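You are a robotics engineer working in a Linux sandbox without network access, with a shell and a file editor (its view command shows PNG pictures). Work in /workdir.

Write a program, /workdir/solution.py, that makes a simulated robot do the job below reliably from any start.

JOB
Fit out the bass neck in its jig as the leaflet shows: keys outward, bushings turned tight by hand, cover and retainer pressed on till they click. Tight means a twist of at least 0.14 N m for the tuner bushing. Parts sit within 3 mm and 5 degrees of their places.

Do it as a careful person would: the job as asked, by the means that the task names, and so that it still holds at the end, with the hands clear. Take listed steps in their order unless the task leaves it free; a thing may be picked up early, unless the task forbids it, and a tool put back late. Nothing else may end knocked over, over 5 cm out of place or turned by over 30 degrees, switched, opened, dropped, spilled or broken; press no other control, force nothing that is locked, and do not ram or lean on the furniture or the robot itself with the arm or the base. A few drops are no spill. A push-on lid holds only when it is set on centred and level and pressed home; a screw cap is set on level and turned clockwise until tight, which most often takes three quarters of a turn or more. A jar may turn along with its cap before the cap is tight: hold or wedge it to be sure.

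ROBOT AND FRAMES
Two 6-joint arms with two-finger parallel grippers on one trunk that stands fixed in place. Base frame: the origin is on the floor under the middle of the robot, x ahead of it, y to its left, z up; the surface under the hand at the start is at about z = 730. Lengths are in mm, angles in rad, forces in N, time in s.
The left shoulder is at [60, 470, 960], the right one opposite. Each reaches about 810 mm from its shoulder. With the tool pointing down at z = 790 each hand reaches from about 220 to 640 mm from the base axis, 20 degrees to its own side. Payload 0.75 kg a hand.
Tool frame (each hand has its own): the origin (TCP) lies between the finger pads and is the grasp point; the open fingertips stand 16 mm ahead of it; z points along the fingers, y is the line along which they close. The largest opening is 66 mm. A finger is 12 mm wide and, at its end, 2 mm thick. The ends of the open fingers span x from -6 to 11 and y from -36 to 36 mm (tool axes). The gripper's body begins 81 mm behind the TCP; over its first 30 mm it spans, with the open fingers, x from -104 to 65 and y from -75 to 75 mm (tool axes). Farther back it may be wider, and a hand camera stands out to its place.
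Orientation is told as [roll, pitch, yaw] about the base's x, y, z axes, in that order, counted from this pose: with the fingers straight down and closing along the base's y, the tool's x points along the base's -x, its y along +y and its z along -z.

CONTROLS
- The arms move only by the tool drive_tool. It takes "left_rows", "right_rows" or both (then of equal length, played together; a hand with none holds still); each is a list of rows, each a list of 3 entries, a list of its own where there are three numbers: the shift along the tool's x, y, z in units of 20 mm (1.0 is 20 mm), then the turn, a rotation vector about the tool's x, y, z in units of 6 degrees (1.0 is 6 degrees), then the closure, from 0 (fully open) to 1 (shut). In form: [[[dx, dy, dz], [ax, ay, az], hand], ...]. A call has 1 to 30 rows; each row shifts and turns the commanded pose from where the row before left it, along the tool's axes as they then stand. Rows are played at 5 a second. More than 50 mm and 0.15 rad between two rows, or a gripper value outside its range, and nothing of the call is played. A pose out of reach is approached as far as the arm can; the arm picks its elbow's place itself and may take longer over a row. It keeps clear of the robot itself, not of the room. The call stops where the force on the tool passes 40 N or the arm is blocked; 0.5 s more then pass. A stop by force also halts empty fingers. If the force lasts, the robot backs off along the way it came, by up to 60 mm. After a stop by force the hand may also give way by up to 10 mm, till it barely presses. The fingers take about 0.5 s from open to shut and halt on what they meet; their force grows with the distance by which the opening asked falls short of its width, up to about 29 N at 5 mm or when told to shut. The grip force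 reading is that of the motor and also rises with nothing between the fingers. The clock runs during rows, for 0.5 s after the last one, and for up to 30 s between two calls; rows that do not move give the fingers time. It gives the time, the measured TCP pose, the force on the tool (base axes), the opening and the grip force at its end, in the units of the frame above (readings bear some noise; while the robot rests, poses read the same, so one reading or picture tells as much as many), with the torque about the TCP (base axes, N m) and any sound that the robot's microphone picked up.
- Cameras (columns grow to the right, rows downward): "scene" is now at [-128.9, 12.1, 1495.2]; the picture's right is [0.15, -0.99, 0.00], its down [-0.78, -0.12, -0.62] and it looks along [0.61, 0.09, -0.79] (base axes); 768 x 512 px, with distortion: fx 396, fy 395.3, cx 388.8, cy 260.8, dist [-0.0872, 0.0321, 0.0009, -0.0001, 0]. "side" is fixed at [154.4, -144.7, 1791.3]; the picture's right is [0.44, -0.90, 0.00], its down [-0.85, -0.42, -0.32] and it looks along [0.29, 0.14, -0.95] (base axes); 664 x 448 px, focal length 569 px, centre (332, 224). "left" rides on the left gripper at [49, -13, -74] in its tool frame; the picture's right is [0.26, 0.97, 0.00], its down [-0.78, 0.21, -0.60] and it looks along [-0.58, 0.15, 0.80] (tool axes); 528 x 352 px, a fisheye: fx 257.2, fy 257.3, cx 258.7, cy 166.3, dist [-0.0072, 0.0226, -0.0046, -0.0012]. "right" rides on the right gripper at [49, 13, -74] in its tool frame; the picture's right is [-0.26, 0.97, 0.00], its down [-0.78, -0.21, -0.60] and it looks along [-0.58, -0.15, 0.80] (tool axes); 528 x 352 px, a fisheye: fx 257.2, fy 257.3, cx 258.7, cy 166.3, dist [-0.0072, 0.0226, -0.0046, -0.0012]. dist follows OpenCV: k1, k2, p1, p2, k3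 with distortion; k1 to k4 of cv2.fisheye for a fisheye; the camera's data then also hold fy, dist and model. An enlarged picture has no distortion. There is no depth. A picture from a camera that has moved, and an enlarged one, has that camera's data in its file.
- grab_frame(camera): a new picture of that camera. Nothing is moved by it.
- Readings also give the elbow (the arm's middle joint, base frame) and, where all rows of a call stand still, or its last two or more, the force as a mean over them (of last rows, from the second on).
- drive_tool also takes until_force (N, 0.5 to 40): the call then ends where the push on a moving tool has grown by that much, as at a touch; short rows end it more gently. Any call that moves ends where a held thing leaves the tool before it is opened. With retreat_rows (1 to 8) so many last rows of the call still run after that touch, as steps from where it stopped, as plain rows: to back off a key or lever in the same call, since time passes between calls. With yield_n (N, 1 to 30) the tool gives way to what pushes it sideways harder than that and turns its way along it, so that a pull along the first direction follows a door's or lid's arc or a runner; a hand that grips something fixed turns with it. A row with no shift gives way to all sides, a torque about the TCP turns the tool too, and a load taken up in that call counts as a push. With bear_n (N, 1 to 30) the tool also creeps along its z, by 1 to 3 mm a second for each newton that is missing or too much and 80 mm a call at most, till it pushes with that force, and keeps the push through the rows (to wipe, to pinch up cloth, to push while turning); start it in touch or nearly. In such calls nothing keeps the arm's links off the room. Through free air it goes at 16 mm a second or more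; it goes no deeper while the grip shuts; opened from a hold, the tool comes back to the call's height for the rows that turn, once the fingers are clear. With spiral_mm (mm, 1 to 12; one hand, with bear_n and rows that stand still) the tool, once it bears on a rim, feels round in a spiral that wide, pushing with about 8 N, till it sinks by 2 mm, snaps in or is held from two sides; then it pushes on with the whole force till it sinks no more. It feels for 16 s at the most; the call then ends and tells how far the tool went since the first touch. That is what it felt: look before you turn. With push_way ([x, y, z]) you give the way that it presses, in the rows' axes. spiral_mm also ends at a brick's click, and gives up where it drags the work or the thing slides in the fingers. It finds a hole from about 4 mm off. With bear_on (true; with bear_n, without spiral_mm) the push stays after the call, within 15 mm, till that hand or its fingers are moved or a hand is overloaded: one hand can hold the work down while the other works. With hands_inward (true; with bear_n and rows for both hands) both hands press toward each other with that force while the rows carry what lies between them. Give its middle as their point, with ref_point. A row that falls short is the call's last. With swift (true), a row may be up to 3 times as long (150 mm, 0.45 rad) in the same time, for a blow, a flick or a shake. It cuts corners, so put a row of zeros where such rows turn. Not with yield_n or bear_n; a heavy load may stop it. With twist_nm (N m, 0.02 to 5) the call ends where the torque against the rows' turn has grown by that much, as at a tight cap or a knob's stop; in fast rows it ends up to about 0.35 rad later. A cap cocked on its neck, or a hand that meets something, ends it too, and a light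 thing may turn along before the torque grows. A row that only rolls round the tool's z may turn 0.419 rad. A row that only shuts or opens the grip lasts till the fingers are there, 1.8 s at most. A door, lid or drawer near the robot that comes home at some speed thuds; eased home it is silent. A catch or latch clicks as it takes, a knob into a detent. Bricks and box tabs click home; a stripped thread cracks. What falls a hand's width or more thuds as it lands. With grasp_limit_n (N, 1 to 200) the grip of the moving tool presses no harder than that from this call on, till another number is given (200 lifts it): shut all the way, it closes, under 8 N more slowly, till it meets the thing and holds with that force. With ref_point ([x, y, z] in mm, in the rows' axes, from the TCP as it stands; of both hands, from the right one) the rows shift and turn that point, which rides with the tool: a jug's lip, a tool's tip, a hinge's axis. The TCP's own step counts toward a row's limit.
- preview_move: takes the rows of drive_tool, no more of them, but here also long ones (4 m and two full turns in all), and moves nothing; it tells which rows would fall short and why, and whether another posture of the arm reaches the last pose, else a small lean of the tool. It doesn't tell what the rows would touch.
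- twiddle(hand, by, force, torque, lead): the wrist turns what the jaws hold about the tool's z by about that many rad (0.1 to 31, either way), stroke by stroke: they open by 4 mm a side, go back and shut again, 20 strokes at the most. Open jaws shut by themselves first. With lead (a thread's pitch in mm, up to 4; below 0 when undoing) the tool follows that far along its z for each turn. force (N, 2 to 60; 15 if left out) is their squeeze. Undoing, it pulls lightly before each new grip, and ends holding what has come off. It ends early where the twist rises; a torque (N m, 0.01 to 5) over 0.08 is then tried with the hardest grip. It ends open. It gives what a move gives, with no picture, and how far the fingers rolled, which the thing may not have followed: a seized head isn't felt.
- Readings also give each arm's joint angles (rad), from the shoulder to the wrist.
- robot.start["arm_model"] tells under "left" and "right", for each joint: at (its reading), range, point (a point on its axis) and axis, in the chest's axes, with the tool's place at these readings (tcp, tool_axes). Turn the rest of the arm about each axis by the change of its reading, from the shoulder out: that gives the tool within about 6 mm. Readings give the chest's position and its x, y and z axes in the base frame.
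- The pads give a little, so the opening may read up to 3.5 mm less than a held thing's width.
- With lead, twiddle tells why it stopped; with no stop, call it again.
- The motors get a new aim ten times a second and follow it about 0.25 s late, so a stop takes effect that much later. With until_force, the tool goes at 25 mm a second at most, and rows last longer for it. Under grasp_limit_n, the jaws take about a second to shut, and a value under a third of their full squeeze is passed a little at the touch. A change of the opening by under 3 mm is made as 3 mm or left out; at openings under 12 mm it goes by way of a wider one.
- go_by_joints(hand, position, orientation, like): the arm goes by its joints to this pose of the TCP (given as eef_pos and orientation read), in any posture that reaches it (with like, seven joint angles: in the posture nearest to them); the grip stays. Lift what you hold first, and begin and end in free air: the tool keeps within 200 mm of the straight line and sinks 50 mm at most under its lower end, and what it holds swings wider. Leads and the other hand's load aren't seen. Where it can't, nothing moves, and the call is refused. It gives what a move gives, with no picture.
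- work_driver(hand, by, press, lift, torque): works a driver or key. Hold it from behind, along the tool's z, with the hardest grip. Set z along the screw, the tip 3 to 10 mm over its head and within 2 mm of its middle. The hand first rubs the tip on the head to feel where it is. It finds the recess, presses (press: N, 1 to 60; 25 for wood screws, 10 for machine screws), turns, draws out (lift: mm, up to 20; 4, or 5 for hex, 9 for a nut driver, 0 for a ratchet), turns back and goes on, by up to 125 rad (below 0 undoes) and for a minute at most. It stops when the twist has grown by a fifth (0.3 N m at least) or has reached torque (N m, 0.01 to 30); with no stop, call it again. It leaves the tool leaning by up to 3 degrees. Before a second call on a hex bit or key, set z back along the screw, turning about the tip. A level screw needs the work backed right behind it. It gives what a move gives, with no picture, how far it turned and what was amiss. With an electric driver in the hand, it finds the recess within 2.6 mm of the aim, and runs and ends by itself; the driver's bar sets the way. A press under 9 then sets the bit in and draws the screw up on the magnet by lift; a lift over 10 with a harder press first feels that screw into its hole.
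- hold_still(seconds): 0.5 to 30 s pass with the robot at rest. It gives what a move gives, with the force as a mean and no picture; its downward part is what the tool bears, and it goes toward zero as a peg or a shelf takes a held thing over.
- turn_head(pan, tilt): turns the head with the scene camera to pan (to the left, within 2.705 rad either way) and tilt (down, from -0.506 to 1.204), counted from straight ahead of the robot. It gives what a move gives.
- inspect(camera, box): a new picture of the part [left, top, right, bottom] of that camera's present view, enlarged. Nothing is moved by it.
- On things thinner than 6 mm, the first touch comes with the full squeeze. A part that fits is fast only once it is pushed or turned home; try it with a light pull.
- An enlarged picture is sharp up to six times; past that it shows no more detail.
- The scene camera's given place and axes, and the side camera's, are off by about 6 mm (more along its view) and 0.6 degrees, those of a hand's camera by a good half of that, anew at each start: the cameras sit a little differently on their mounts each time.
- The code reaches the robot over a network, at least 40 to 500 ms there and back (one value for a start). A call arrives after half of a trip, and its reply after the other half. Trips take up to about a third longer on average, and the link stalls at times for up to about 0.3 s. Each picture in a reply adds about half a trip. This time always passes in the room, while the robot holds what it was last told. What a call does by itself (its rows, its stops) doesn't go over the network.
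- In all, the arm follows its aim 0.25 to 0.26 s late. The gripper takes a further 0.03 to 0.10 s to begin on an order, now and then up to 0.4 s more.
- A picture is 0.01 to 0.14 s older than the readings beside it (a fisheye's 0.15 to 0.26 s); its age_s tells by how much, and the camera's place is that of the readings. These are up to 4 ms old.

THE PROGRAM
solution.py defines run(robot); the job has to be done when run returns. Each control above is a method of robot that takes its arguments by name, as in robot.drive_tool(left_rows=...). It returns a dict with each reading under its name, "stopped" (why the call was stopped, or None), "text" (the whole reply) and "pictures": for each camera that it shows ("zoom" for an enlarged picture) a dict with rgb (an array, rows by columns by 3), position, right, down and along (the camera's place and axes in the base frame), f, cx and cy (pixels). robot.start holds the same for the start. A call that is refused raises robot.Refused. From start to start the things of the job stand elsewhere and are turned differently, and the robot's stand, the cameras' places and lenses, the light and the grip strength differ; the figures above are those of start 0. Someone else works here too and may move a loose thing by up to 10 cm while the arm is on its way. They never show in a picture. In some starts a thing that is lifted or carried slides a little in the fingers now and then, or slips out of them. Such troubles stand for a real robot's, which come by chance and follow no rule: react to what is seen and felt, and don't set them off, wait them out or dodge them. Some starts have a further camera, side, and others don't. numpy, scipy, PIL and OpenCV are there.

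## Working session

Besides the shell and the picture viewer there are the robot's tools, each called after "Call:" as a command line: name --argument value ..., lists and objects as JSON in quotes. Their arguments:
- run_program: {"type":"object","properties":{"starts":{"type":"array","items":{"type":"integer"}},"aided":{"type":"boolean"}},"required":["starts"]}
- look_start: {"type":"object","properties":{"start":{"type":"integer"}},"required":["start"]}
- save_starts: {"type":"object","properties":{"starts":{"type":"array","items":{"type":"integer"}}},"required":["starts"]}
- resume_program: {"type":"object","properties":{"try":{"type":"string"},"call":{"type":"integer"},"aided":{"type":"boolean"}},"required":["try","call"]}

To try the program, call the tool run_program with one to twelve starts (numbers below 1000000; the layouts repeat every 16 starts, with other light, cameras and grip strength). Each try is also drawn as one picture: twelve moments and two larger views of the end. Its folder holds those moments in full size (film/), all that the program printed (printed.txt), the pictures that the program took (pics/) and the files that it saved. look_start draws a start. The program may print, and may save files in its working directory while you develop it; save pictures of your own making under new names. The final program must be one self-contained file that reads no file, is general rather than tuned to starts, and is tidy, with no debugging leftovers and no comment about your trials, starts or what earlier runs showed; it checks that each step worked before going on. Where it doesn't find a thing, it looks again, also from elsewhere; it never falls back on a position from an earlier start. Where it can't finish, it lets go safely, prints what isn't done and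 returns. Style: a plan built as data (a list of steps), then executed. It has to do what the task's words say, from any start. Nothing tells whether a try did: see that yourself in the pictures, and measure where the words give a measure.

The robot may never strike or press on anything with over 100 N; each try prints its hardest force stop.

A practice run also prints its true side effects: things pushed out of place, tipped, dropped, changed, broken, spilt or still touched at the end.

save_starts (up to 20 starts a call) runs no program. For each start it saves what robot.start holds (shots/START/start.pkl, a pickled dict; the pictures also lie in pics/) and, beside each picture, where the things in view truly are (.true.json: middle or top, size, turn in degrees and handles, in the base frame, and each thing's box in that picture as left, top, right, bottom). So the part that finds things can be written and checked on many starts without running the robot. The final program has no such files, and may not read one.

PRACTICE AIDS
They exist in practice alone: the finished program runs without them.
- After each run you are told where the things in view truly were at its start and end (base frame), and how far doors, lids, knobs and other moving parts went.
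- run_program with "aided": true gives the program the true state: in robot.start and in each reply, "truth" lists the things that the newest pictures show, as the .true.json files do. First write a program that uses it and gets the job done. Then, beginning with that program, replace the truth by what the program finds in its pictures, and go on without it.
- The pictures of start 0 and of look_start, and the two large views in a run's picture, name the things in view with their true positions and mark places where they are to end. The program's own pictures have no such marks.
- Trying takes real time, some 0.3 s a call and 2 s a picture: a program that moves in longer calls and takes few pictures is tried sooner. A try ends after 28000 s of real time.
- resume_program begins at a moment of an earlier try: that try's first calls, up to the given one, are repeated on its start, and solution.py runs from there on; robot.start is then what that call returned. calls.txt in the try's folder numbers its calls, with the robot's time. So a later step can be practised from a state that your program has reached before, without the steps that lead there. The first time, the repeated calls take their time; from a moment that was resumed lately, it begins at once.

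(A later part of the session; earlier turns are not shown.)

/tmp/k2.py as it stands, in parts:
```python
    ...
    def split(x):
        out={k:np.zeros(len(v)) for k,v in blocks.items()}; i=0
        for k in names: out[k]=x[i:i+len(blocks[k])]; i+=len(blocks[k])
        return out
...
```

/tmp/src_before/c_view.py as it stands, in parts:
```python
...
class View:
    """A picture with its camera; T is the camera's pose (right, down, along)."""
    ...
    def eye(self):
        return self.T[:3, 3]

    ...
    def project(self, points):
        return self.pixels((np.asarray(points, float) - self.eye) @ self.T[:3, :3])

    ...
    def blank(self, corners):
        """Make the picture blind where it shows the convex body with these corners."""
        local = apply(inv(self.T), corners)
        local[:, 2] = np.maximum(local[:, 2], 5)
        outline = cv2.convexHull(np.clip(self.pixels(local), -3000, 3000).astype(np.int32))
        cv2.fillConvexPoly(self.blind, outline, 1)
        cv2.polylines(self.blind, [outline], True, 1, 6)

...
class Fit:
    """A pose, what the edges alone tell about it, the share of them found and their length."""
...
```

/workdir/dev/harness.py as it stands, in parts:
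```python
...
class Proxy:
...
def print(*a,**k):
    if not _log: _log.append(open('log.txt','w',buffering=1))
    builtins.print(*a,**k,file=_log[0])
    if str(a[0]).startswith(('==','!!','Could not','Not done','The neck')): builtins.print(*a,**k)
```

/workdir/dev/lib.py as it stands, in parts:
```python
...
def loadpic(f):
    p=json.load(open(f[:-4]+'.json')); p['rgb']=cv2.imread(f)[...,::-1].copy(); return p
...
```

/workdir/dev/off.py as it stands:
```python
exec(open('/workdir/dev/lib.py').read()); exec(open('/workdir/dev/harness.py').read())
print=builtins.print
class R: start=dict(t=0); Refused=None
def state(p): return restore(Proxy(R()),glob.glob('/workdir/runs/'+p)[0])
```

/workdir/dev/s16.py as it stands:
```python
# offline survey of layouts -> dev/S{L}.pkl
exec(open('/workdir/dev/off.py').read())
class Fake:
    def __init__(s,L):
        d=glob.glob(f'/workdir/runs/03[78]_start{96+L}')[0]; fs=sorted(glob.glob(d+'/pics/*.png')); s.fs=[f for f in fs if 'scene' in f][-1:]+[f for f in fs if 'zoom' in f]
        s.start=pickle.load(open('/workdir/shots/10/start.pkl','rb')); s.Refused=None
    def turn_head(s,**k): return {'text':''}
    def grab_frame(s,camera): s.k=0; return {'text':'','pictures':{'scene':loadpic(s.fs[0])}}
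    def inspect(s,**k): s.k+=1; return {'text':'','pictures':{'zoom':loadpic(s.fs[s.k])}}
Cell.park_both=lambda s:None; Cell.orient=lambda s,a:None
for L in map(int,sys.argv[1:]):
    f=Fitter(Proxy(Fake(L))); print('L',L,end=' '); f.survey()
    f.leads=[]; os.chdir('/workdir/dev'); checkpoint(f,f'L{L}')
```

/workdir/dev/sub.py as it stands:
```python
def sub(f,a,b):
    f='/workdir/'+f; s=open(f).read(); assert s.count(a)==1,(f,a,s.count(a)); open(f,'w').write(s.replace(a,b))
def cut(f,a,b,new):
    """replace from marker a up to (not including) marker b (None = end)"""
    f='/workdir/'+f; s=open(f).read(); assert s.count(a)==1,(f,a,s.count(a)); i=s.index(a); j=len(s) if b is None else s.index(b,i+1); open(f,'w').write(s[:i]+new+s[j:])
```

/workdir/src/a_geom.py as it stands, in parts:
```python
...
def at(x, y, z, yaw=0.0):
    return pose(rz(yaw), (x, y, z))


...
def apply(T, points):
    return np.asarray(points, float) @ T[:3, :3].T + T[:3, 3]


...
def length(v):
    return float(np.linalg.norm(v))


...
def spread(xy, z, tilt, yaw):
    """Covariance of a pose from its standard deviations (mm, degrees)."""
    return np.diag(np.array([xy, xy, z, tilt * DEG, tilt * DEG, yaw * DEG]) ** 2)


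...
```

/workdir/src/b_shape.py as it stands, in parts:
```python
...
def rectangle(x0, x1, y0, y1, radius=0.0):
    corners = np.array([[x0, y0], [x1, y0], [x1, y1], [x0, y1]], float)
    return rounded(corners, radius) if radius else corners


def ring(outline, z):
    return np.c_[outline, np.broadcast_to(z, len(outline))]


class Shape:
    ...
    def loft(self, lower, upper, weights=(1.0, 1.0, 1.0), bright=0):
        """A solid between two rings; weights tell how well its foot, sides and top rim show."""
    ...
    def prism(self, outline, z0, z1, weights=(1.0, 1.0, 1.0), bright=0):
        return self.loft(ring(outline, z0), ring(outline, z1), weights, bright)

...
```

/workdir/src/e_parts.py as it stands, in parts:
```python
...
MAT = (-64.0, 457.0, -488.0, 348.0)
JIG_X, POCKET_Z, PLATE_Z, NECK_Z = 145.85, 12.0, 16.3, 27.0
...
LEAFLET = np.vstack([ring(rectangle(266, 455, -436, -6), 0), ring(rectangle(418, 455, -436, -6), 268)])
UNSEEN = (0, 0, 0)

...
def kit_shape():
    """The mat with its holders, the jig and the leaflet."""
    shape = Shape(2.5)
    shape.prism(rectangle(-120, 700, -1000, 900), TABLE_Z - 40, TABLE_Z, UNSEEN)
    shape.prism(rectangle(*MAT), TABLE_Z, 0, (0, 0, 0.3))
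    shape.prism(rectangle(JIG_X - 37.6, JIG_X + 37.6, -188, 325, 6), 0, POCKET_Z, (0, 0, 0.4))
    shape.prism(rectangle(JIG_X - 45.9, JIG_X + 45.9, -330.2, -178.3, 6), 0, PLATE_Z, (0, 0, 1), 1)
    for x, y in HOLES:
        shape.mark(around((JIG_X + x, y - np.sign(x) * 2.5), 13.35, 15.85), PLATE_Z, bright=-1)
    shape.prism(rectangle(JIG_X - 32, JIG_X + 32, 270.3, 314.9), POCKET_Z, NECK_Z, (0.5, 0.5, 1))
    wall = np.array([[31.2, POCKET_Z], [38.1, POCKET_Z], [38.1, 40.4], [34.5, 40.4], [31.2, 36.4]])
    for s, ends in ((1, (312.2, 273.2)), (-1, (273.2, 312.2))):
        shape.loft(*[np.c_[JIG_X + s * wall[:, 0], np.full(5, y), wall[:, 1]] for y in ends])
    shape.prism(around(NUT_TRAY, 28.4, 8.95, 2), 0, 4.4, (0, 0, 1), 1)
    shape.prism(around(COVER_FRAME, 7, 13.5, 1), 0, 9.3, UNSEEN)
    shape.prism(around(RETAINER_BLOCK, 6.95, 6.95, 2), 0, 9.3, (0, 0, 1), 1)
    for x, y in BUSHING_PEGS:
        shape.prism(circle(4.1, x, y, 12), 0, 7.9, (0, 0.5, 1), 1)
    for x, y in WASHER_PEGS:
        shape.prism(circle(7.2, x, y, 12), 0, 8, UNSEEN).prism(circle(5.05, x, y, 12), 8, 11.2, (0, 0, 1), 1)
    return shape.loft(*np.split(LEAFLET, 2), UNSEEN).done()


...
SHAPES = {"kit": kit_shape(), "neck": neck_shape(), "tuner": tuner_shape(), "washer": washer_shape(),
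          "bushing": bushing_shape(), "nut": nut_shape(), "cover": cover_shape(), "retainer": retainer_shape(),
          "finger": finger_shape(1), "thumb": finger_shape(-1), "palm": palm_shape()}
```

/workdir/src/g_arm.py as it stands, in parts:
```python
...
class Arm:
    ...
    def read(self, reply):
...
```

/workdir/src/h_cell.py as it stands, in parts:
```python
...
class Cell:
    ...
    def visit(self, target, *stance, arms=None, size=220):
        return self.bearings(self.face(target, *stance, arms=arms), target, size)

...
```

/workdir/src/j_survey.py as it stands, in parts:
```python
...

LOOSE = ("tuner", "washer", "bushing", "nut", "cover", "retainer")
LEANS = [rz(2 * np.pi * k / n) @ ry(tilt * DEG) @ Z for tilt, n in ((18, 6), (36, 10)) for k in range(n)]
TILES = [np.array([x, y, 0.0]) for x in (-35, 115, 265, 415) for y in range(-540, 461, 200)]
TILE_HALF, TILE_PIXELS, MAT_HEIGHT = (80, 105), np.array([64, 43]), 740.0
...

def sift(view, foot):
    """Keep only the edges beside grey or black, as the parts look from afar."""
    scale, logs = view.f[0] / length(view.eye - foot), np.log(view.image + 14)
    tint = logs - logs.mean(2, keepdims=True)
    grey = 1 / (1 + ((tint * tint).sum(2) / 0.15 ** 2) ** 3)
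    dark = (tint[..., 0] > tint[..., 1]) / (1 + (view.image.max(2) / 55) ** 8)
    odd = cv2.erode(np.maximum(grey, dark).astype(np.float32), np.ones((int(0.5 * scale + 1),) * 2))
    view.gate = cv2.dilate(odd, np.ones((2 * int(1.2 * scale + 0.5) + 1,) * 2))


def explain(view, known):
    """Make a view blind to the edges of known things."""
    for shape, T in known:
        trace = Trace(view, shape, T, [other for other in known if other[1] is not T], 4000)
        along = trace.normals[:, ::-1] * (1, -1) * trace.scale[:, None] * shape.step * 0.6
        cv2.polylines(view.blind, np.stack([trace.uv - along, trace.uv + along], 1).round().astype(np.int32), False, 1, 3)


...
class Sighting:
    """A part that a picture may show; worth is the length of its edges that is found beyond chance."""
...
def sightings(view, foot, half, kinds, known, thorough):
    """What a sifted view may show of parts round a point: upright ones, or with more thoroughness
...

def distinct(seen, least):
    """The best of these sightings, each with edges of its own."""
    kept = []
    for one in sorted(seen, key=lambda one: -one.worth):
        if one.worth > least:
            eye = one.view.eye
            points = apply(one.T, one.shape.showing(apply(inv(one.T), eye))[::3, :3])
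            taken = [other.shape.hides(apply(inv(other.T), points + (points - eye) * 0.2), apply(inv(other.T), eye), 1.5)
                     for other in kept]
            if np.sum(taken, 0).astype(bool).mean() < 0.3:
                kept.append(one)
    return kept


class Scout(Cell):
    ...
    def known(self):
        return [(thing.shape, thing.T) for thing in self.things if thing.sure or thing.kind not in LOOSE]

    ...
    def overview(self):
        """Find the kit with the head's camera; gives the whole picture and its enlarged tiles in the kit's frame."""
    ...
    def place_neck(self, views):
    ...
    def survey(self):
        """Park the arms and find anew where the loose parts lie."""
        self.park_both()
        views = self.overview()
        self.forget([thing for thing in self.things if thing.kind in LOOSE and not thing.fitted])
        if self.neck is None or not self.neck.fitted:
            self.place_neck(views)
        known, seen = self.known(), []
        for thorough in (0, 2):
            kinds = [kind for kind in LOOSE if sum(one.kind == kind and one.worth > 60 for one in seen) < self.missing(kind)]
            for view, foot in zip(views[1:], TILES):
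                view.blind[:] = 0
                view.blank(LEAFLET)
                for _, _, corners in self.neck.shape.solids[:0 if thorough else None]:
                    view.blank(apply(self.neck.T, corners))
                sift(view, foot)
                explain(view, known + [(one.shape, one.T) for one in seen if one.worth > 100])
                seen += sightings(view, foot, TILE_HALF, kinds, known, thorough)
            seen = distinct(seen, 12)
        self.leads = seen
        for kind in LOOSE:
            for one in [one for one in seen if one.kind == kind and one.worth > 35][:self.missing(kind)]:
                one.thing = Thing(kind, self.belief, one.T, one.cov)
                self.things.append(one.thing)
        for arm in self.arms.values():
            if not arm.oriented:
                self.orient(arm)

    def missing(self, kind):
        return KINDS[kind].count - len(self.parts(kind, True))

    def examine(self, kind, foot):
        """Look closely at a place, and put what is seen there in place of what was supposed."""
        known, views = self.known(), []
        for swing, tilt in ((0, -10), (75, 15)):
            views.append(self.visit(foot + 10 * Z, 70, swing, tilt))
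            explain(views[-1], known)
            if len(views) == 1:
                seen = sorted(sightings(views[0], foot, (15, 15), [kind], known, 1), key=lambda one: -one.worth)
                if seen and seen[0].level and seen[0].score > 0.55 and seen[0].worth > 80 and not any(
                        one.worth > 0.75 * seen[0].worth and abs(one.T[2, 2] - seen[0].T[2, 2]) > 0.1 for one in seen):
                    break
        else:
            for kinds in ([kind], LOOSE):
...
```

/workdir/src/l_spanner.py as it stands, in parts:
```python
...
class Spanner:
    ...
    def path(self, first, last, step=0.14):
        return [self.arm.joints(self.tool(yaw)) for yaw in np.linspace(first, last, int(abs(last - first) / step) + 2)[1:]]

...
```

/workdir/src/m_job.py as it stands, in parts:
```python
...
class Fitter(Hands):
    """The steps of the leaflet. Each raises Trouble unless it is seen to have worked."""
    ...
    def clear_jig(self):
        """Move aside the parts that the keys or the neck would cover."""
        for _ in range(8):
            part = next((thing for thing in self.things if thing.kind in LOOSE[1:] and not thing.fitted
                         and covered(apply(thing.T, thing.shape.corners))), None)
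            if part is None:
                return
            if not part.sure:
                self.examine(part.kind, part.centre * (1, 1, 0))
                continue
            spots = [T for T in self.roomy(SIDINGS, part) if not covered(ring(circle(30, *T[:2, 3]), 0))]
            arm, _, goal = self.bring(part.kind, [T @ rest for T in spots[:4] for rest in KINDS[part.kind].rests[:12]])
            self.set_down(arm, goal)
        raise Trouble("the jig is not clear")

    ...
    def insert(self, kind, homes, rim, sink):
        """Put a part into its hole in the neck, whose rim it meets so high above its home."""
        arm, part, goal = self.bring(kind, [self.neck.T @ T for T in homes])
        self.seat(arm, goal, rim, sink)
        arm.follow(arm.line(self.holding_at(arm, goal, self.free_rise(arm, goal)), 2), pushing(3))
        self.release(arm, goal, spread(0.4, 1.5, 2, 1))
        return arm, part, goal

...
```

View /tmp/a.png

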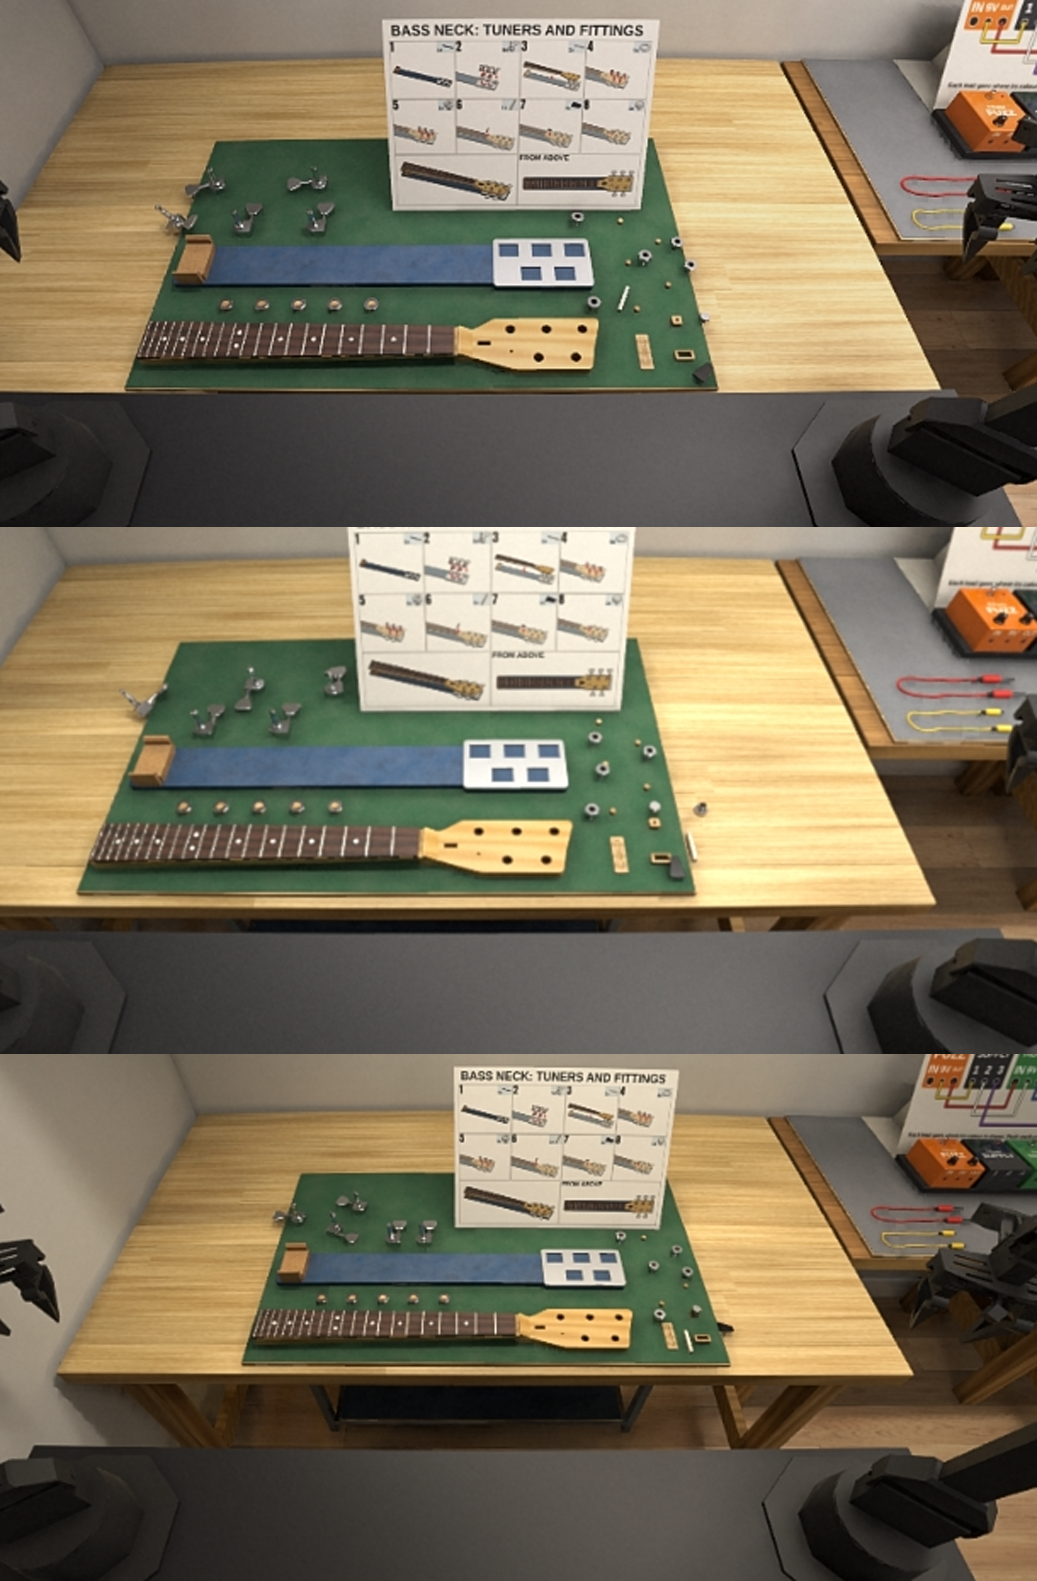

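```bash
cd /workdir; cat > dev/b16.py <<'EOF'
# first survey pass, then save what is needed to study the unexplained patches
exec(open('/workdir/dev/s16.py').read().split('for L in map')[0])
for L in map(int,sys.argv[1:]):
    f=Fitter(Proxy(Fake(L))); t0=time.process_time(); views=f.overview(); f.place_neck(views); known,seen=f.known(),[]
    for view,foot in zip(views[1:],TILES):
        view.blank(LEAFLET)
        for _,_,c in f.neck.shape.solids: view.blank(apply(f.neck.T,c))
        sift(view,foot); explain(view,known); seen+=sightings(view,foot,TILE_HALF,LOOSE,known,0)
    seen=distinct(seen,12)
    print(L,round(time.process_time()-t0),[(s.kind[0],round(s.worth),round(s.score,2)) for s in seen])
    pickle.dump(([v.T for v in views],f.neck.T,[(s.kind,s.T,s.worth,s.score) for s in seen]),open(f'/workdir/dev/B{L}.pkl','wb'))
EOF
(python dev/b16.py 0 1 2 3 4 5 6 7 > /tmp/s1.txt 2>&1 &  python dev/b16.py 8 9 10 11 12 13 14 15 > /tmp/s2.txt 2>&1; wait); cat /tmp/s1.txt /tmp/s2.txt | sed "s/np.float64//g; s/[()',]//g" | cut -c1-330
```

```text
0 16 [t 262 0.59 t 253 0.6 n 239 0.71 t 238 0.56 t 234 0.55 b 223 0.73 b 221 0.71 t 207 0.53 b 207 0.66 w 165 0.72 w 159 0.69 b 156 0.67 w 155 0.68 w 147 0.67 w 135 0.63 b 114 0.51 r 57 0.49]
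1 18 [t 218 0.6 t 198 0.56 t 193 0.6 t 181 0.54 b 174 0.66 n 151 0.59 w 149 0.75 w 145 0.73 t 141 0.56 w 141 0.72 b 140 0.66 w 137 0.71 w 135 0.71 b 118 0.61 b 106 0.59 c 95 0.53 b 59 0.46 r 56 0.49 n 25 0.31]
2 18 [t 228 0.6 t 216 0.58 t 212 0.57 b 205 0.71 t 200 0.55 n 197 0.71 b 193 0.72 b 163 0.72 t 158 0.54 w 145 0.72 b 144 0.63 w 142 0.72 w 140 0.7 w 130 0.68 w 128 0.67 b 100 0.56 c 99 0.53 r 95 0.79]
3 25 [n 226 0.78 t 222 0.59 b 210 0.71 t 208 0.56 t 200 0.54 b 179 0.68 w 155 0.74 w 152 0.72 b 143 0.69 b 140 0.64 w 137 0.68 w 135 0.68 w 134 0.68 t 133 0.49 b 112 0.6 c 96 0.6 r 62 0.56 c 25 0.34 c 20 0.31]
4 32 [t 220 0.6 t 215 0.59 t 213 0.6 t 204 0.57 b 169 0.69 b 165 0.7 b 158 0.64 t 154 0.52 b 151 0.69 n 129 0.69 w 127 0.69 w 120 0.67 w 115 0.65 w 110 0.64 w 108 0.63 b 90 0.65 c 84 0.57 r 35 0.45 c 20 0.31]
5 25 [t 253 0.57 t 253 0.57 t 250 0.57 t 248 0.56 b 215 0.67 b 209 0.68 t 205 0.56 b 202 0.72 b 192 0.68 w 178 0.73 w 173 0.72 b 172 0.69 n 171 0.57 w 158 0.68 w 158 0.68 w 155 0.67 r 95 0.57 c 86 0.57 n 16 0.28]
6 33 [t 256 0.6 t 228 0.55 t 214 0.53 t 212 0.53 b 189 0.68 t 184 0.51 n 183 0.66 b 178 0.69 w 160 0.7 w 152 0.68 w 149 0.66 b 148 0.57 b 146 0.65 w 142 0.65 b 140 0.65 c 137 0.63 w 134 0.63 r 104 0.59 n 35 0.32 c 28 0.37 c 24 0.32]
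7 39 [t 204 0.54 t 202 0.59 b 196 0.67 t 196 0.53 t 192 0.52 b 177 0.66 t 158 0.52 w 139 0.69 w 132 0.66 w 130 0.66 w 125 0.65 w 125 0.64 b 118 0.53 b 118 0.67 r 109 0.78 n 104 0.49 n 18 0.29]
8 23 [t 211 0.57 b 210 0.69 t 191 0.55 b 188 0.69 b 180 0.67 t 179 0.5 t 176 0.5 b 170 0.67 n 148 0.66 w 139 0.67 w 136 0.66 w 123 0.62 w 117 0.61 w 104 0.58 c 99 0.53 r 87 0.57]
9 22 [t 230 0.62 t 219 0.6 b 192 0.69 t 188 0.57 b 183 0.71 t 180 0.54 b 168 0.68 b 147 0.71 w 142 0.72 w 140 0.71 w 136 0.7 w 132 0.69 t 121 0.48 b 119 0.7 w 117 0.64 n 116 0.53 c 91 0.62 r 79 0.58 n 18 0.29]
10 35 [t 204 0.57 t 201 0.55 t 192 0.54 b 190 0.69 t 186 0.54 b 180 0.68 b 162 0.67 t 161 0.49 n 136 0.56 w 135 0.68 w 130 0.66 w 128 0.66 w 126 0.66 w 115 0.63 c 114 0.6 b 111 0.6 b 110 0.52 r 88 0.59 c 13 0.3]
11 32 [b 204 0.7 t 197 0.55 t 180 0.58 t 178 0.57 t 177 0.52 b 159 0.68 b 152 0.7 b 151 0.7 w 150 0.74 w 147 0.73 w 144 0.73 c 133 0.64 w 132 0.7 t 128 0.49 b 126 0.7 w 118 0.64 n 102 0.51]
12 24 [b 146 0.64 t 135 0.5 t 133 0.49 t 124 0.49 b 121 0.62 b 112 0.61 t 102 0.43 b 96 0.58 w 94 0.63 w 92 0.62 b 87 0.57 w 85 0.59 w 85 0.6 w 68 0.53 t 61 0.39 r 56 0.64 c 23 0.38 c 18 0.31 n 17 0.3]
13 29 [t 230 0.58 t 223 0.57 t 206 0.59 t 206 0.54 b 201 0.69 b 172 0.65 b 172 0.66 b 171 0.71 w 158 0.74 b 149 0.62 n 148 0.63 w 135 0.66 w 131 0.66 w 122 0.64 w 112 0.6 r 88 0.57 c 46 0.4 n 21 0.3]
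14 40 [t 228 0.57 b 222 0.7 t 211 0.54 t 208 0.54 t 203 0.53 t 192 0.54 w 176 0.77 b 170 0.69 w 165 0.73 n 157 0.64 b 154 0.62 w 150 0.69 b 136 0.64 b 130 0.56 w 125 0.63 w 124 0.62 r 109 0.76 c 29 0.34]
15 37 [t 267 0.64 t 253 0.61 n 231 0.78 b 217 0.7 t 210 0.55 t 209 0.54 t 207 0.53 b 203 0.68 b 182 0.68 b 169 0.69 w 166 0.74 w 164 0.74 w 152 0.69 w 145 0.69 w 132 0.65 b 125 0.62 c 98 0.61 r 76 0.6]
```

```bash
cd /workdir; cat > /tmp/ed.py <<'EOF'
import sys; sys.path.insert(0,'/workdir/dev')
from sub import *
cut('src/j_survey.py','def sift(','def explain','''def shades(view):
    """How grey and how black each pixel is, as the parts look from afar."""
    logs = np.log(view.image + 14)
    tint = logs - logs.mean(2, keepdims=True)
    return (1 / (1 + ((tint * tint).sum(2) / 0.15 ** 2) ** 3),
            (tint[..., 0] > tint[..., 1]) / (1 + (view.image.max(2) / 55) ** 8))


def sift(view, foot):
    """Keep only the edges beside grey or black."""
    scale = view.f[0] / length(view.eye - foot)
    odd = cv2.erode(np.maximum(*shades(view)).astype(np.float32), np.ones((int(0.5 * scale + 1),) * 2))
    view.gate = cv2.dilate(odd, np.ones((2 * int(1.2 * scale + 0.5) + 1,) * 2))


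def patches(view, foot, half, known):
    """Grey or black patches round a point that none of the known shapes accounts for."""
    scale, (grey, dark) = view.f[0] / length(view.eye - foot), shades(view)
    view.blind[:] = 0
    for corners in [LEAFLET, PLATE] + [apply(T, solid[2]) for shape, T in known for solid in shape.solids]:
        view.blank(corners)
    odd = ((np.maximum(grey, dark) > 0.5) & (cv2.dilate(view.blind, square(3 * scale)) == 0)).astype(np.uint8)
    odd = cv2.morphologyEx(cv2.morphologyEx(odd, cv2.MORPH_CLOSE, square(scale)), cv2.MORPH_OPEN, square(2.5 * scale))
    count, labels = cv2.connectedComponents(cv2.dilate(odd, square(8 * scale)))
    found = []
    for k in range(1, count):
        rows, columns = np.nonzero((labels == k) & (odd > 0))
        area = len(rows) / scale ** 2
        kind = "tuner" if area > 600 else "cover" if np.median(view.image[rows, columns].max(1)) < 75 else "bushing"
        ray = view.T[:3, :3] @ np.r_[(np.array([columns.mean(), rows.mean()]) - view.c) / view.f, 1]
        middle = view.eye + ray * (0.6 * SHAPES[kind].middle[2] - view.eye[2]) / ray[2]
        if area > 40 and (np.abs(middle - foot)[:2] < half).all() and middle[0] > MAT[0] - 15:
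            found.append((kind, middle, area,np.median(view.image[rows, columns].max(1))))
    view.odd=odd
    return found


''')
sub('src/j_survey.py','def shades','''def square(size):
    return np.ones((2 * int(size / 2) + 1,) * 2, np.uint8)


def shades''')
sub('src/e_parts.py','UNSEEN =','PLATE = np.vstack([ring(rectangle(JIG_X - 45.9, JIG_X + 45.9, -330.2, -178.3, 6), z) for z in (0, PLATE_Z)])\nUNSEEN =')
sub('src/e_parts.py','shape.prism(rectangle(JIG_X - 45.9, JIG_X + 45.9, -330.2, -178.3, 6), 0, PLATE_Z, (0, 0, 1), 1)','shape.loft(*np.split(PLATE, 2), (0, 0, 1), 1)')
EOF
python /tmp/ed.py; cat > dev/c16.py <<'EOF'
exec(open('/workdir/dev/s16.py').read().split('for L in map')[0])
tiles=[]
for L in range(16):
    F=Fake(L); Ts,neck,seen=pickle.load(open(f'/workdir/dev/B{L}.pkl','rb')); out=[]
    known=[(SHAPES['neck'],neck)]+[(SHAPES[k],T) for k,T,w,s in seen if w>35]
    for f,T,foot in zip(F.fs[1:],Ts[1:],TILES):
        v=View(loadpic(f)); v.T=T
        for p in patches(v,foot,TILE_HALF,known):
            out.append(f'{p[0][0]}{p[2]:.0f}/{p[3]:.0f}@({p[1][0]:.0f},{p[1][1]:.0f})')
            im=v.rgb[...,::-1].copy(); cv2.drawContours(im,cv2.findContours(v.odd,0,1)[0],-1,(0,0,255)); u=v.project(p[1]).astype(int)
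            im=cv2.copyMakeBorder(im,80,80,80,80,0)[u[1]:u[1]+160,u[0]:u[0]+160].copy()
            if im.shape[:2]==(160,160): cv2.putText(im,f'{L} {out[-1].split("@")[0]}',(2,12),0,.45,(0,255,255)); tiles.append(im)
    print(L,*out)
tiles=tiles[:70]; tiles+=[tiles[0]*0]*(-len(tiles)%10)
cv2.imwrite('/tmp/a.png',np.vstack([np.hstack(tiles[k:k+10]) for k in range(0,len(tiles),10)]))
EOF
python dev/c16.py
```

```text
0 c69/46@(38,-449) c460/47@(-9,-498) c212/40@(-17,-450) c80/46@(38,-449) c161/54@(111,80) c136/53@(118,295)
1 c53/49@(38,-450) c197/38@(-17,-450) c62/47@(38,-450) c195/51@(110,75)
2 c169/42@(-16,-451) c217/50@(110,75)
3 c54/46@(38,-449) c173/38@(-16,-450) c70/47@(38,-449) c203/48@(110,77) c147/52@(116,297) t1159/101@(238,347)
4 c76/45@(38,-449) c245/37@(-17,-449) c77/46@(38,-449) c195/51@(111,80)
5 c77/44@(38,-449) c221/38@(-17,-450) c81/47@(38,-450) c128/53@(110,77) c149/53@(117,299)
6 c79/24@(39,-449) c211/22@(-17,-449) c275/42@(-71,-460) t1292/41@(-78,-309) t1429/40@(-78,-137) t1525/39@(-78,63) t1534/39@(-78,224) c97/25@(39,-449) c98/30@(110,83) t944/32@(116,297) c354/36@(203,310)
7 c321/30@(15,-495) c247/33@(-17,-448) c193/73@(182,-537) c54/39@(38,-446) c213/48@(110,75) t617/51@(114,296) c52/40@(221,353)
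8 c153/43@(-16,-448) b178/156@(68,-521) c248/59@(111,77) t1038/120@(282,353)
9 c81/47@(39,-449) c229/39@(-17,-450) c87/45@(40,-449) c186/52@(110,75) c92/52@(118,291) c56/42@(268,356) c62/40@(268,356)
10 c102/34@(39,-446) c113/34@(39,-447) c221/33@(110,76) t808/40@(115,298) c207/48@(200,308)
11 c66/41@(38,-449) b165/167@(25,-516) c211/33@(-17,-448) c73/42@(38,-449) c218/45@(110,76) c104/52@(117,297)
12 c538/37@(8,-498) c224/34@(-17,-450) c247/51@(111,76)
13 c61/50@(38,-449) c185/43@(-17,-449) c58/50@(38,-450) c225/51@(110,76) t1077/89@(300,362) t1260/89@(301,361)
14 c441/31@(15,-501) c166/42@(-17,-449) c170/59@(110,76) b234/237@(254,-567)
15 c56/44@(38,-449) c171/36@(-17,-450) c72/44@(38,-449) c147/52@(110,81) c132/53@(116,300)
```

View /tmp/a.png

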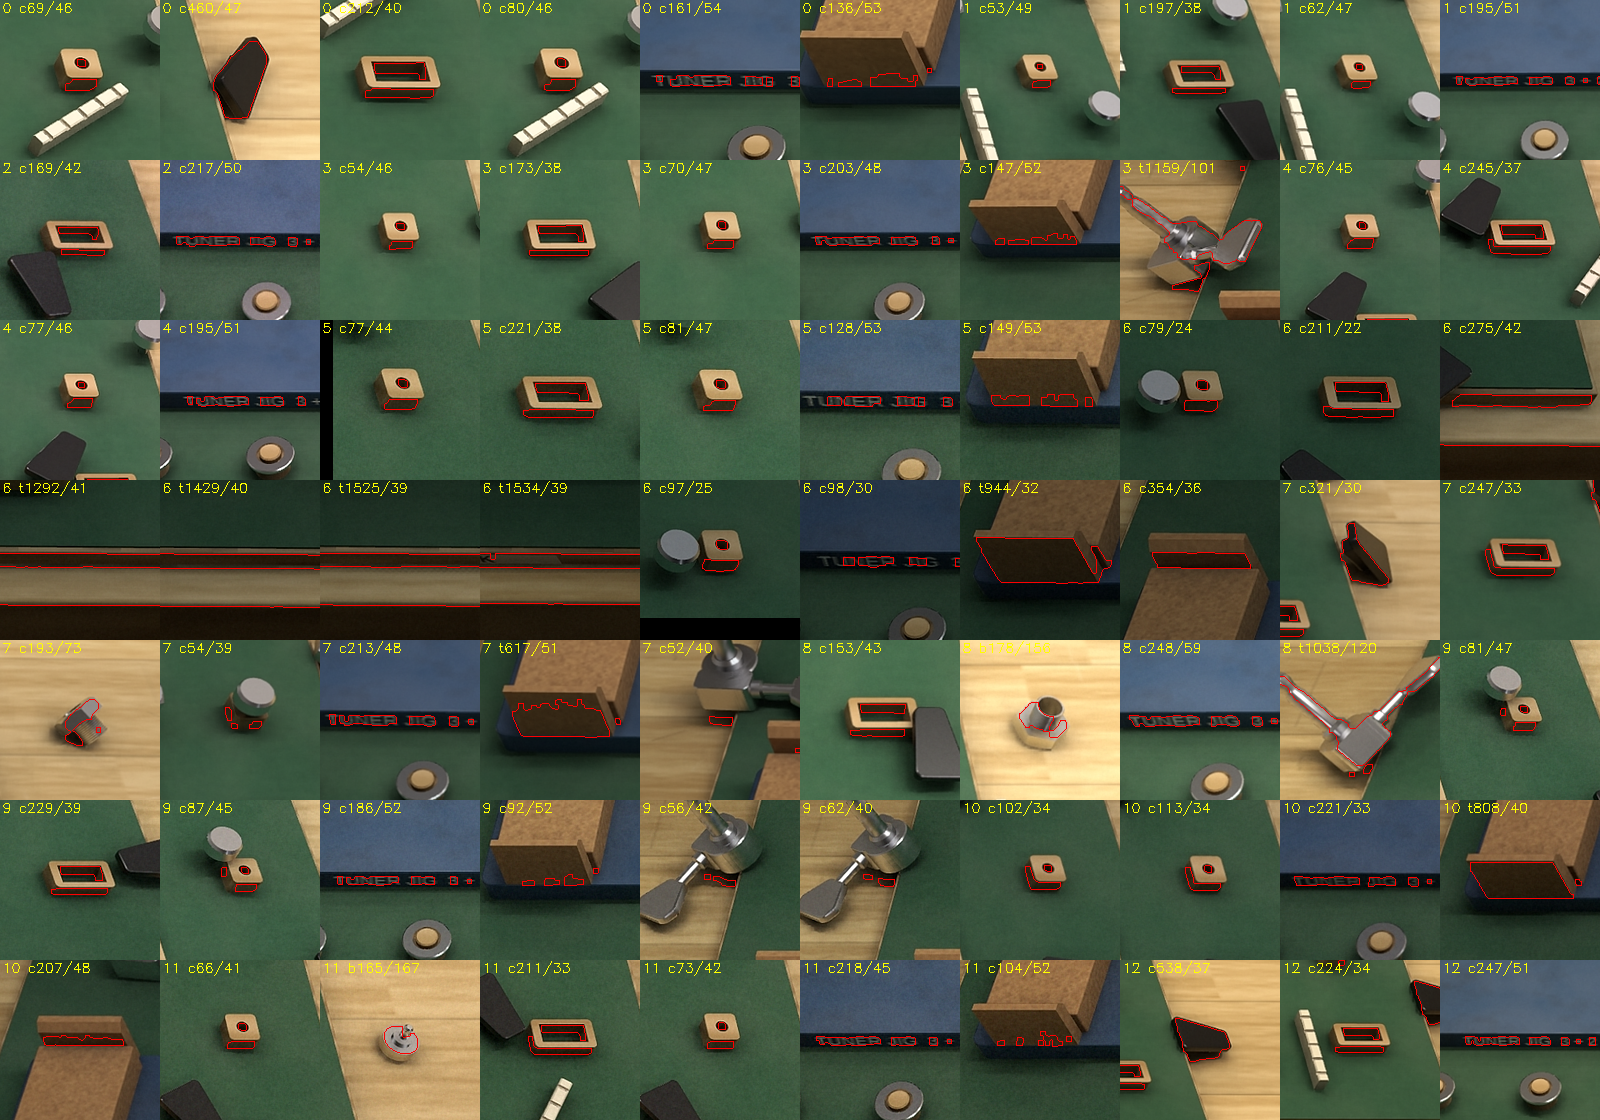

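```bash
cd /workdir; cat > /tmp/ed.py <<'EOF'
import sys; sys.path.insert(0,'/workdir/dev')
from sub import *
sub('src/e_parts.py','PLATE = np.vstack([ring(rectangle(JIG_X - 45.9, JIG_X + 45.9, -330.2, -178.3, 6), z) for z in (0, PLATE_Z)])\n','')
sub('src/e_parts.py','shape.loft(*np.split(PLATE, 2), (0, 0, 1), 1)','shape.prism(rectangle(JIG_X - 45.9, JIG_X + 45.9, -330.2, -178.3, 6), 0, PLATE_Z, (0, 0, 1), 1)')
cut('src/j_survey.py','def patches(','def explain','')
sub('src/j_survey.py','def distinct(','''def patches(view, foot, half, known, wanted):
    """Grey or black patches that nothing known accounts for, each taken for the likeliest kind of part."""
    scale, odd = view.f[0] / length(view.eye - foot), np.maximum(*shades(view)) > 0.5
    for shape, T in known:
        for _, _, corners in shape.solids[2 * (shape is SHAPES["kit"]):]:
            view.blank(apply(T, corners))
    odd = (odd & (cv2.dilate(view.blind, square(3 * scale)) == 0)).astype(np.uint8)
    odd = cv2.morphologyEx(cv2.morphologyEx(odd, cv2.MORPH_CLOSE, square(scale)), cv2.MORPH_OPEN, square(2.5 * scale))
    count, labels = cv2.connectedComponents(cv2.dilate(odd, square(8 * scale)))
    found = []
    for rows, columns in (np.nonzero((labels == k) & (odd > 0)) for k in range(1, count)):
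        area, black = len(rows) / scale ** 2, np.median(view.image[rows, columns].max(1)) < 60
        kind = min(LOOSE, key=lambda kind: abs(np.log(area / LOOSE[kind])) - 0.5 * (black and kind == "cover") - (kind in wanted))
        shape, ray = SHAPES[kind], view.T[:3, :3] @ np.r_[((columns.mean(), rows.mean()) - view.c) / view.f, 1]
        middle = view.eye + ray * (0.5 * shape.middle[2] - view.eye[2]) / ray[2]
        if area > 60 and (np.abs(middle - foot)[:2] < half).all() and middle[0] > MAT[0]:
            fit = Fit(at(*(middle - shape.middle)[:2], 0), None, 0.5, min(1.3 * area, 200))
            found.append(Sighting(kind, view, fit, spread(5, 5, 5, 5), False))
    return found


def distinct(''')
sub('src/j_survey.py','LOOSE = ("tuner", "washer", "bushing", "nut", "cover", "retainer")','# The kinds of loose parts, with about the area in square millimetres that each shows.\nLOOSE = {"tuner": 1100, "washer": 250, "bushing": 185, "nut": 300, "cover": 450, "retainer": 150}')
cut('src/j_survey.py','''        known, seen = self.known(), []
        for thorough in (0, 2):''','''        self.leads = seen''','''        known, seen = self.known(), []
        for view, foot in zip(views[1:], TILES):
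            for corners in [LEAFLET] + [apply(self.neck.T, solid[2]) for solid in self.neck.shape.solids]:
                view.blank(corners)
            sift(view, foot)
            explain(view, known)
            seen += sightings(view, foot, TILE_HALF, list(filter(self.missing, LOOSE)), known, 0)
        seen = distinct(seen, 12)
        known += [(one.shape, one.T) for one in seen if one.worth > 45]
        wanted = [kind for kind in LOOSE if sum(one.kind == kind and one.worth > 45 for one in seen) < self.missing(kind)]
        for view, foot in zip(views[1:], TILES):
            seen += patches(view, foot, TILE_HALF, known, wanted)
        seen = distinct(seen, 12)
''')
sub('src/j_survey.py','views.append(self.visit(foot + 10 * Z, 70, swing, tilt))','views.append(self.visit(foot + 10 * Z, 60 + 0.6 * SHAPES[kind].radius, swing, tilt))')
sub('src/m_job.py','thing.kind in LOOSE[1:] and not thing.fitted','thing.kind in LOOSE and thing.kind != "tuner" and not thing.fitted')
EOF
python /tmp/ed.py; (python dev/s16.py 0 3 6 7 8 > /tmp/s1.txt 2>&1 &  python dev/s16.py 11 12 13 14 9 > /tmp/s2.txt 2>&1; wait); cat /tmp/s1.txt /tmp/s2.txt | dev/sum16;  grep -h "cover\|tuner" /tmp/s1.txt /tmp/s2.txt | cut -c1-200
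```

```text
L 0  cpu 30 neck [-0.01 -0.10 0.00 | 0.0 0.0 0.0] | t5:234,207 | w5:147,135 | b5:156,114 | n1:239 | c1:50 | r1:57 
L 3  cpu 36 neck [0.21 -0.05 0.00 | 0.0 0.0 -0.0] | t5:133,50 | w5:135,134 | b5:140,112 | n1:226 | c1:96 +20 | r1:62 
L 6  cpu 39 neck [-0.13 -0.01 0.00 | 0.0 0.0 -0.0] | t5:212,184 | w5:142,134 | b5:146,140 | n1:183 +35 | c1:137 +28 | r1:104 
L 7  cpu 42 neck [0.17 -0.17 0.00 | 0.0 0.0 0.0] | t5:192,158 | w5:125,125 | b5:118,50 | n1:104 +18 | c1:50 | r1:109 
L 8  cpu 43 neck [0.36 -0.00 0.00 | 0.0 0.0 -0.0] | t5:176,50 | w5:117,104 | b5:170,50 +29 | n1:148 | c1:99 | r1:87 
L 11  cpu 42 neck [0.07 0.03 0.00 | 0.0 0.0 -0.0] | t5:177,128 | w5:132,118 | b5:151,126 | n1:102 | c1:133 | r1:50 
L 12  cpu 38 neck [0.08 -0.03 0.00 | 0.0 0.0 -0.0] | t5:102,61 | w5:85,68 | b5:96,87 | n0: +17 | c1:50 +18 | r1:56 
L 13  cpu 43 neck [0.22 -0.02 0.00 | 0.0 0.0 -0.0] | t5:206,50 | w5:122,112 | b5:171,149 | n1:148 +21 | c1:46 | r1:88 
L 14  cpu 43 neck [0.30 0.02 0.00 | 0.0 0.0 0.0] | t5:203,192 | w5:125,124 | b5:136,130 | n1:157 | c1:50 +50 | r1:109 
L 9  cpu 45 neck [-0.07 -0.16 0.00 | 0.0 0.0 0.0] | t5:180,121t19 | w5:132,117 | b5:147,119 | n1:116 +18 | c1:91 | r1:79 
     tuner 262*@(245,109,0) 253*@(339,66,0) 238*@(245,171,0) 234*@(260,262,0) 207*@(320,283,-0)
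     cover 50*@(-9,-499,0)
     tuner 222*@(326,146,0) 208*@(245,109,-0) 200*@(245,233,0) 133*@(321,328,-0) 50*@(241,350,0)
     cover 96*@(-44,-471,-0) 20@(-81,532,-10)
     tuner 256*@(345,152,-0) 228*@(245,109,-0) 214*@(245,233,0) 212*@(245,47,0) 184*@(317,314,-0)
     cover 137*@(-56,-426,-2) 28@(-61,-407,-13)t8 24@(-63,278,-9)
     tuner 204*@(245,171,0) 202*@(345,148,-0) 196*@(245,47,0) 192*@(245,233,0) 158*@(240,331,0)
     cover 50*@(16,-496,0)
     tuner 211*@(302,179,0) 191*@(333,39,-0) 179*@(245,109,0) 176*@(245,233,0) 50*@(281,360,0)
     cover 99*@(-30,-466,-0)
     tuner 197*@(245,109,0) 180*@(340,231,-0) 178*@(333,123,-0) 177*@(245,233,0) 128*@(262,325,1)
     cover 133*@(-4,-420,-0)
     tuner 135*@(245,47,0) 133*@(245,109,-0) 124*@(333,212,-0) 102*@(244,216,0) 61*@(292,337,1)
     cover 50*@(9,-500,0) 18@(-19,-443,-0)
     tuner 230*@(300,151,-0) 223*@(261,60,0) 206*@(345,266,-0) 206*@(245,233,0) 50*@(303,365,0)
     cover 46*@(-3,-505,-10)
     tuner 228*@(334,242,-0) 211*@(245,233,0) 208*@(245,295,0) 203*@(245,47,-0) 192*@(330,148,-0)
     cover 50*@(16,-501,0) 50@(256,-569,0)
     tuner 230*@(337,55,-0) 219*@(318,137,-0) 188*@(255,237,0) 180*@(244,34,-0) 121*@(277,376,-12)t19
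     cover 91*@(-9,-483,0)
```

```bash
cd /workdir; cat > /tmp/v.py <<'EOF'
exec(open('/workdir/dev/s16.py').read().split('for L in map')[0])
def tint(c): l=np.log(np.array(c,float)+14); return (l-l.mean()).round(2)
for L in range(16):
    F=Fake(L); Ts,neck,seen=pickle.load(open(f'/workdir/dev/B{L}.pkl','rb'))
    d=glob.glob(f'/workdir/runs/03[78]_start{96+L}')[0]; n,tr=pickle.load(open(d+'/truth.pkl','rb')); th=tr['things'] if isinstance(tr,dict) else tr
    t=[t for t in th if 'nut' in t['name']][0]; c=np.array(t['centre'])-(n[0],n[1],740); c[2]+=4
    def col(p):
        k=np.argmin([length((p-f)[:2]/TILE_HALF) for f in TILES]); v=View(loadpic(F.fs[k+1])); v.T=Ts[k+1]; u=v.project(p).round().astype(int)
        px=v.image[u[1]-5:u[1]+6,u[0]-5:u[0]+6].reshape(-1,3); return px[np.argsort(px.sum(1))[-30:]].mean(0)
    a,b,w=col(c),col(np.array([JIG_X,-226,16.3])),col(np.array([-8,-392,4.4]))
    print(L,c.round(),'nut',a.round(),tint(a),'%.2f'%length(tint(a)),'plate',b.round(),tint(b),'rel %.2f'%length(tint(a)-tint(b)),'wood %.2f %.2f'%(length(tint(w)),length(tint(w)-tint(b))))
EOF
python /tmp/v.py
```

```text
0 [  19. -443.    8.] nut [254. 248. 224.] [ 0.05  0.02 -0.07] 0.09 plate [211. 207. 204.] [ 0.02 -0.   -0.02] rel 0.06 wood 0.42 0.39
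1 [   7. -411.    8.] nut [254. 246. 221.] [ 0.05  0.02 -0.08] 0.10 plate [225. 222. 220.] [ 0.01 -0.   -0.01] rel 0.08 wood 0.39 0.38
2 [  92. -416.    8.] nut [255. 250. 236.] [ 0.03  0.01 -0.04] 0.05 plate [234. 220. 226.] [ 0.03 -0.03 -0.  ] rel 0.06 wood 0.38 0.37
3 [  82. -374.    8.] nut [237. 232. 222.] [ 0.03  0.   -0.03] 0.04 plate [216. 210. 208.] [ 0.02 -0.01 -0.01] rel 0.02 wood 0.39 0.37
4 [ -32. -481.    8.] nut [253. 238. 218.] [ 0.06  0.01 -0.07] 0.09 plate [216. 206. 208.] [ 0.03 -0.02 -0.01] rel 0.07 wood 0.41 0.39
5 [  14. -360.    8.] nut [248. 240. 210.] [ 0.06  0.03 -0.09] 0.11 plate [211. 211. 205.] [ 0.01  0.01 -0.02] rel 0.09 wood 0.40 0.38
6 [ 238. -288.    8.] nut [162. 161. 146.] [ 0.03  0.03 -0.06] 0.07 plate [127. 130. 132.] [-0.02  0.01  0.02] rel 0.10 wood 0.35 0.37
7 [ 201. -394.    8.] nut [231. 226. 204.] [ 0.05  0.03 -0.07] 0.09 plate [183. 181. 180.] [ 0.01 -0.   -0.01] rel 0.08 wood 0.41 0.39
8 [  10. -498.   -2.] nut [254. 254. 232.] [ 0.03  0.03 -0.06] 0.07 plate [242. 239. 230.] [ 0.02  0.01 -0.03] rel 0.04 wood 0.42 0.39
9 [ -74. -367.   -2.] nut [234. 225. 200.] [ 0.06  0.02 -0.09] 0.11 plate [205. 203. 200.] [ 0.01  0.   -0.01] rel 0.10 wood 0.40 0.39
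10 [  72. -259.    8.] nut [217. 206. 185.] [ 0.07  0.02 -0.09] 0.12 plate [181. 178. 178.] [ 0.01 -0.   -0.01] rel 0.10 wood 0.39 0.38
11 [ -58. -432.    8.] nut [236. 222. 193.] [ 0.08  0.02 -0.11] 0.14 plate [199. 193. 187.] [ 0.03  0.   -0.03] rel 0.10 wood 0.44 0.40
12 [ -23. -422.    8.] nut [249. 233. 192.] [ 0.1   0.04 -0.14] 0.18 plate [213. 204. 188.] [ 0.05  0.01 -0.06] rel 0.10 wood 0.47 0.40
13 [ -56. -411.    8.] nut [248. 239. 216.] [ 0.05  0.02 -0.07] 0.09 plate [216. 211. 205.] [ 0.02 -0.   -0.02] rel 0.06 wood 0.42 0.40
14 [ -73. -386.   -2.] nut [232. 240. 233.] [-0.01  0.02 -0.01] 0.02 plate [213. 217. 217.] [-0.01  0.01  0.01] rel 0.02 wood 0.37 0.39
15 [ -49. -397.    8.] nut [249. 241. 222.] [ 0.05  0.01 -0.06] 0.08 plate [218. 217. 220.] [-0.   -0.    0.01] rel 0.09 wood 0.37 0.38
```

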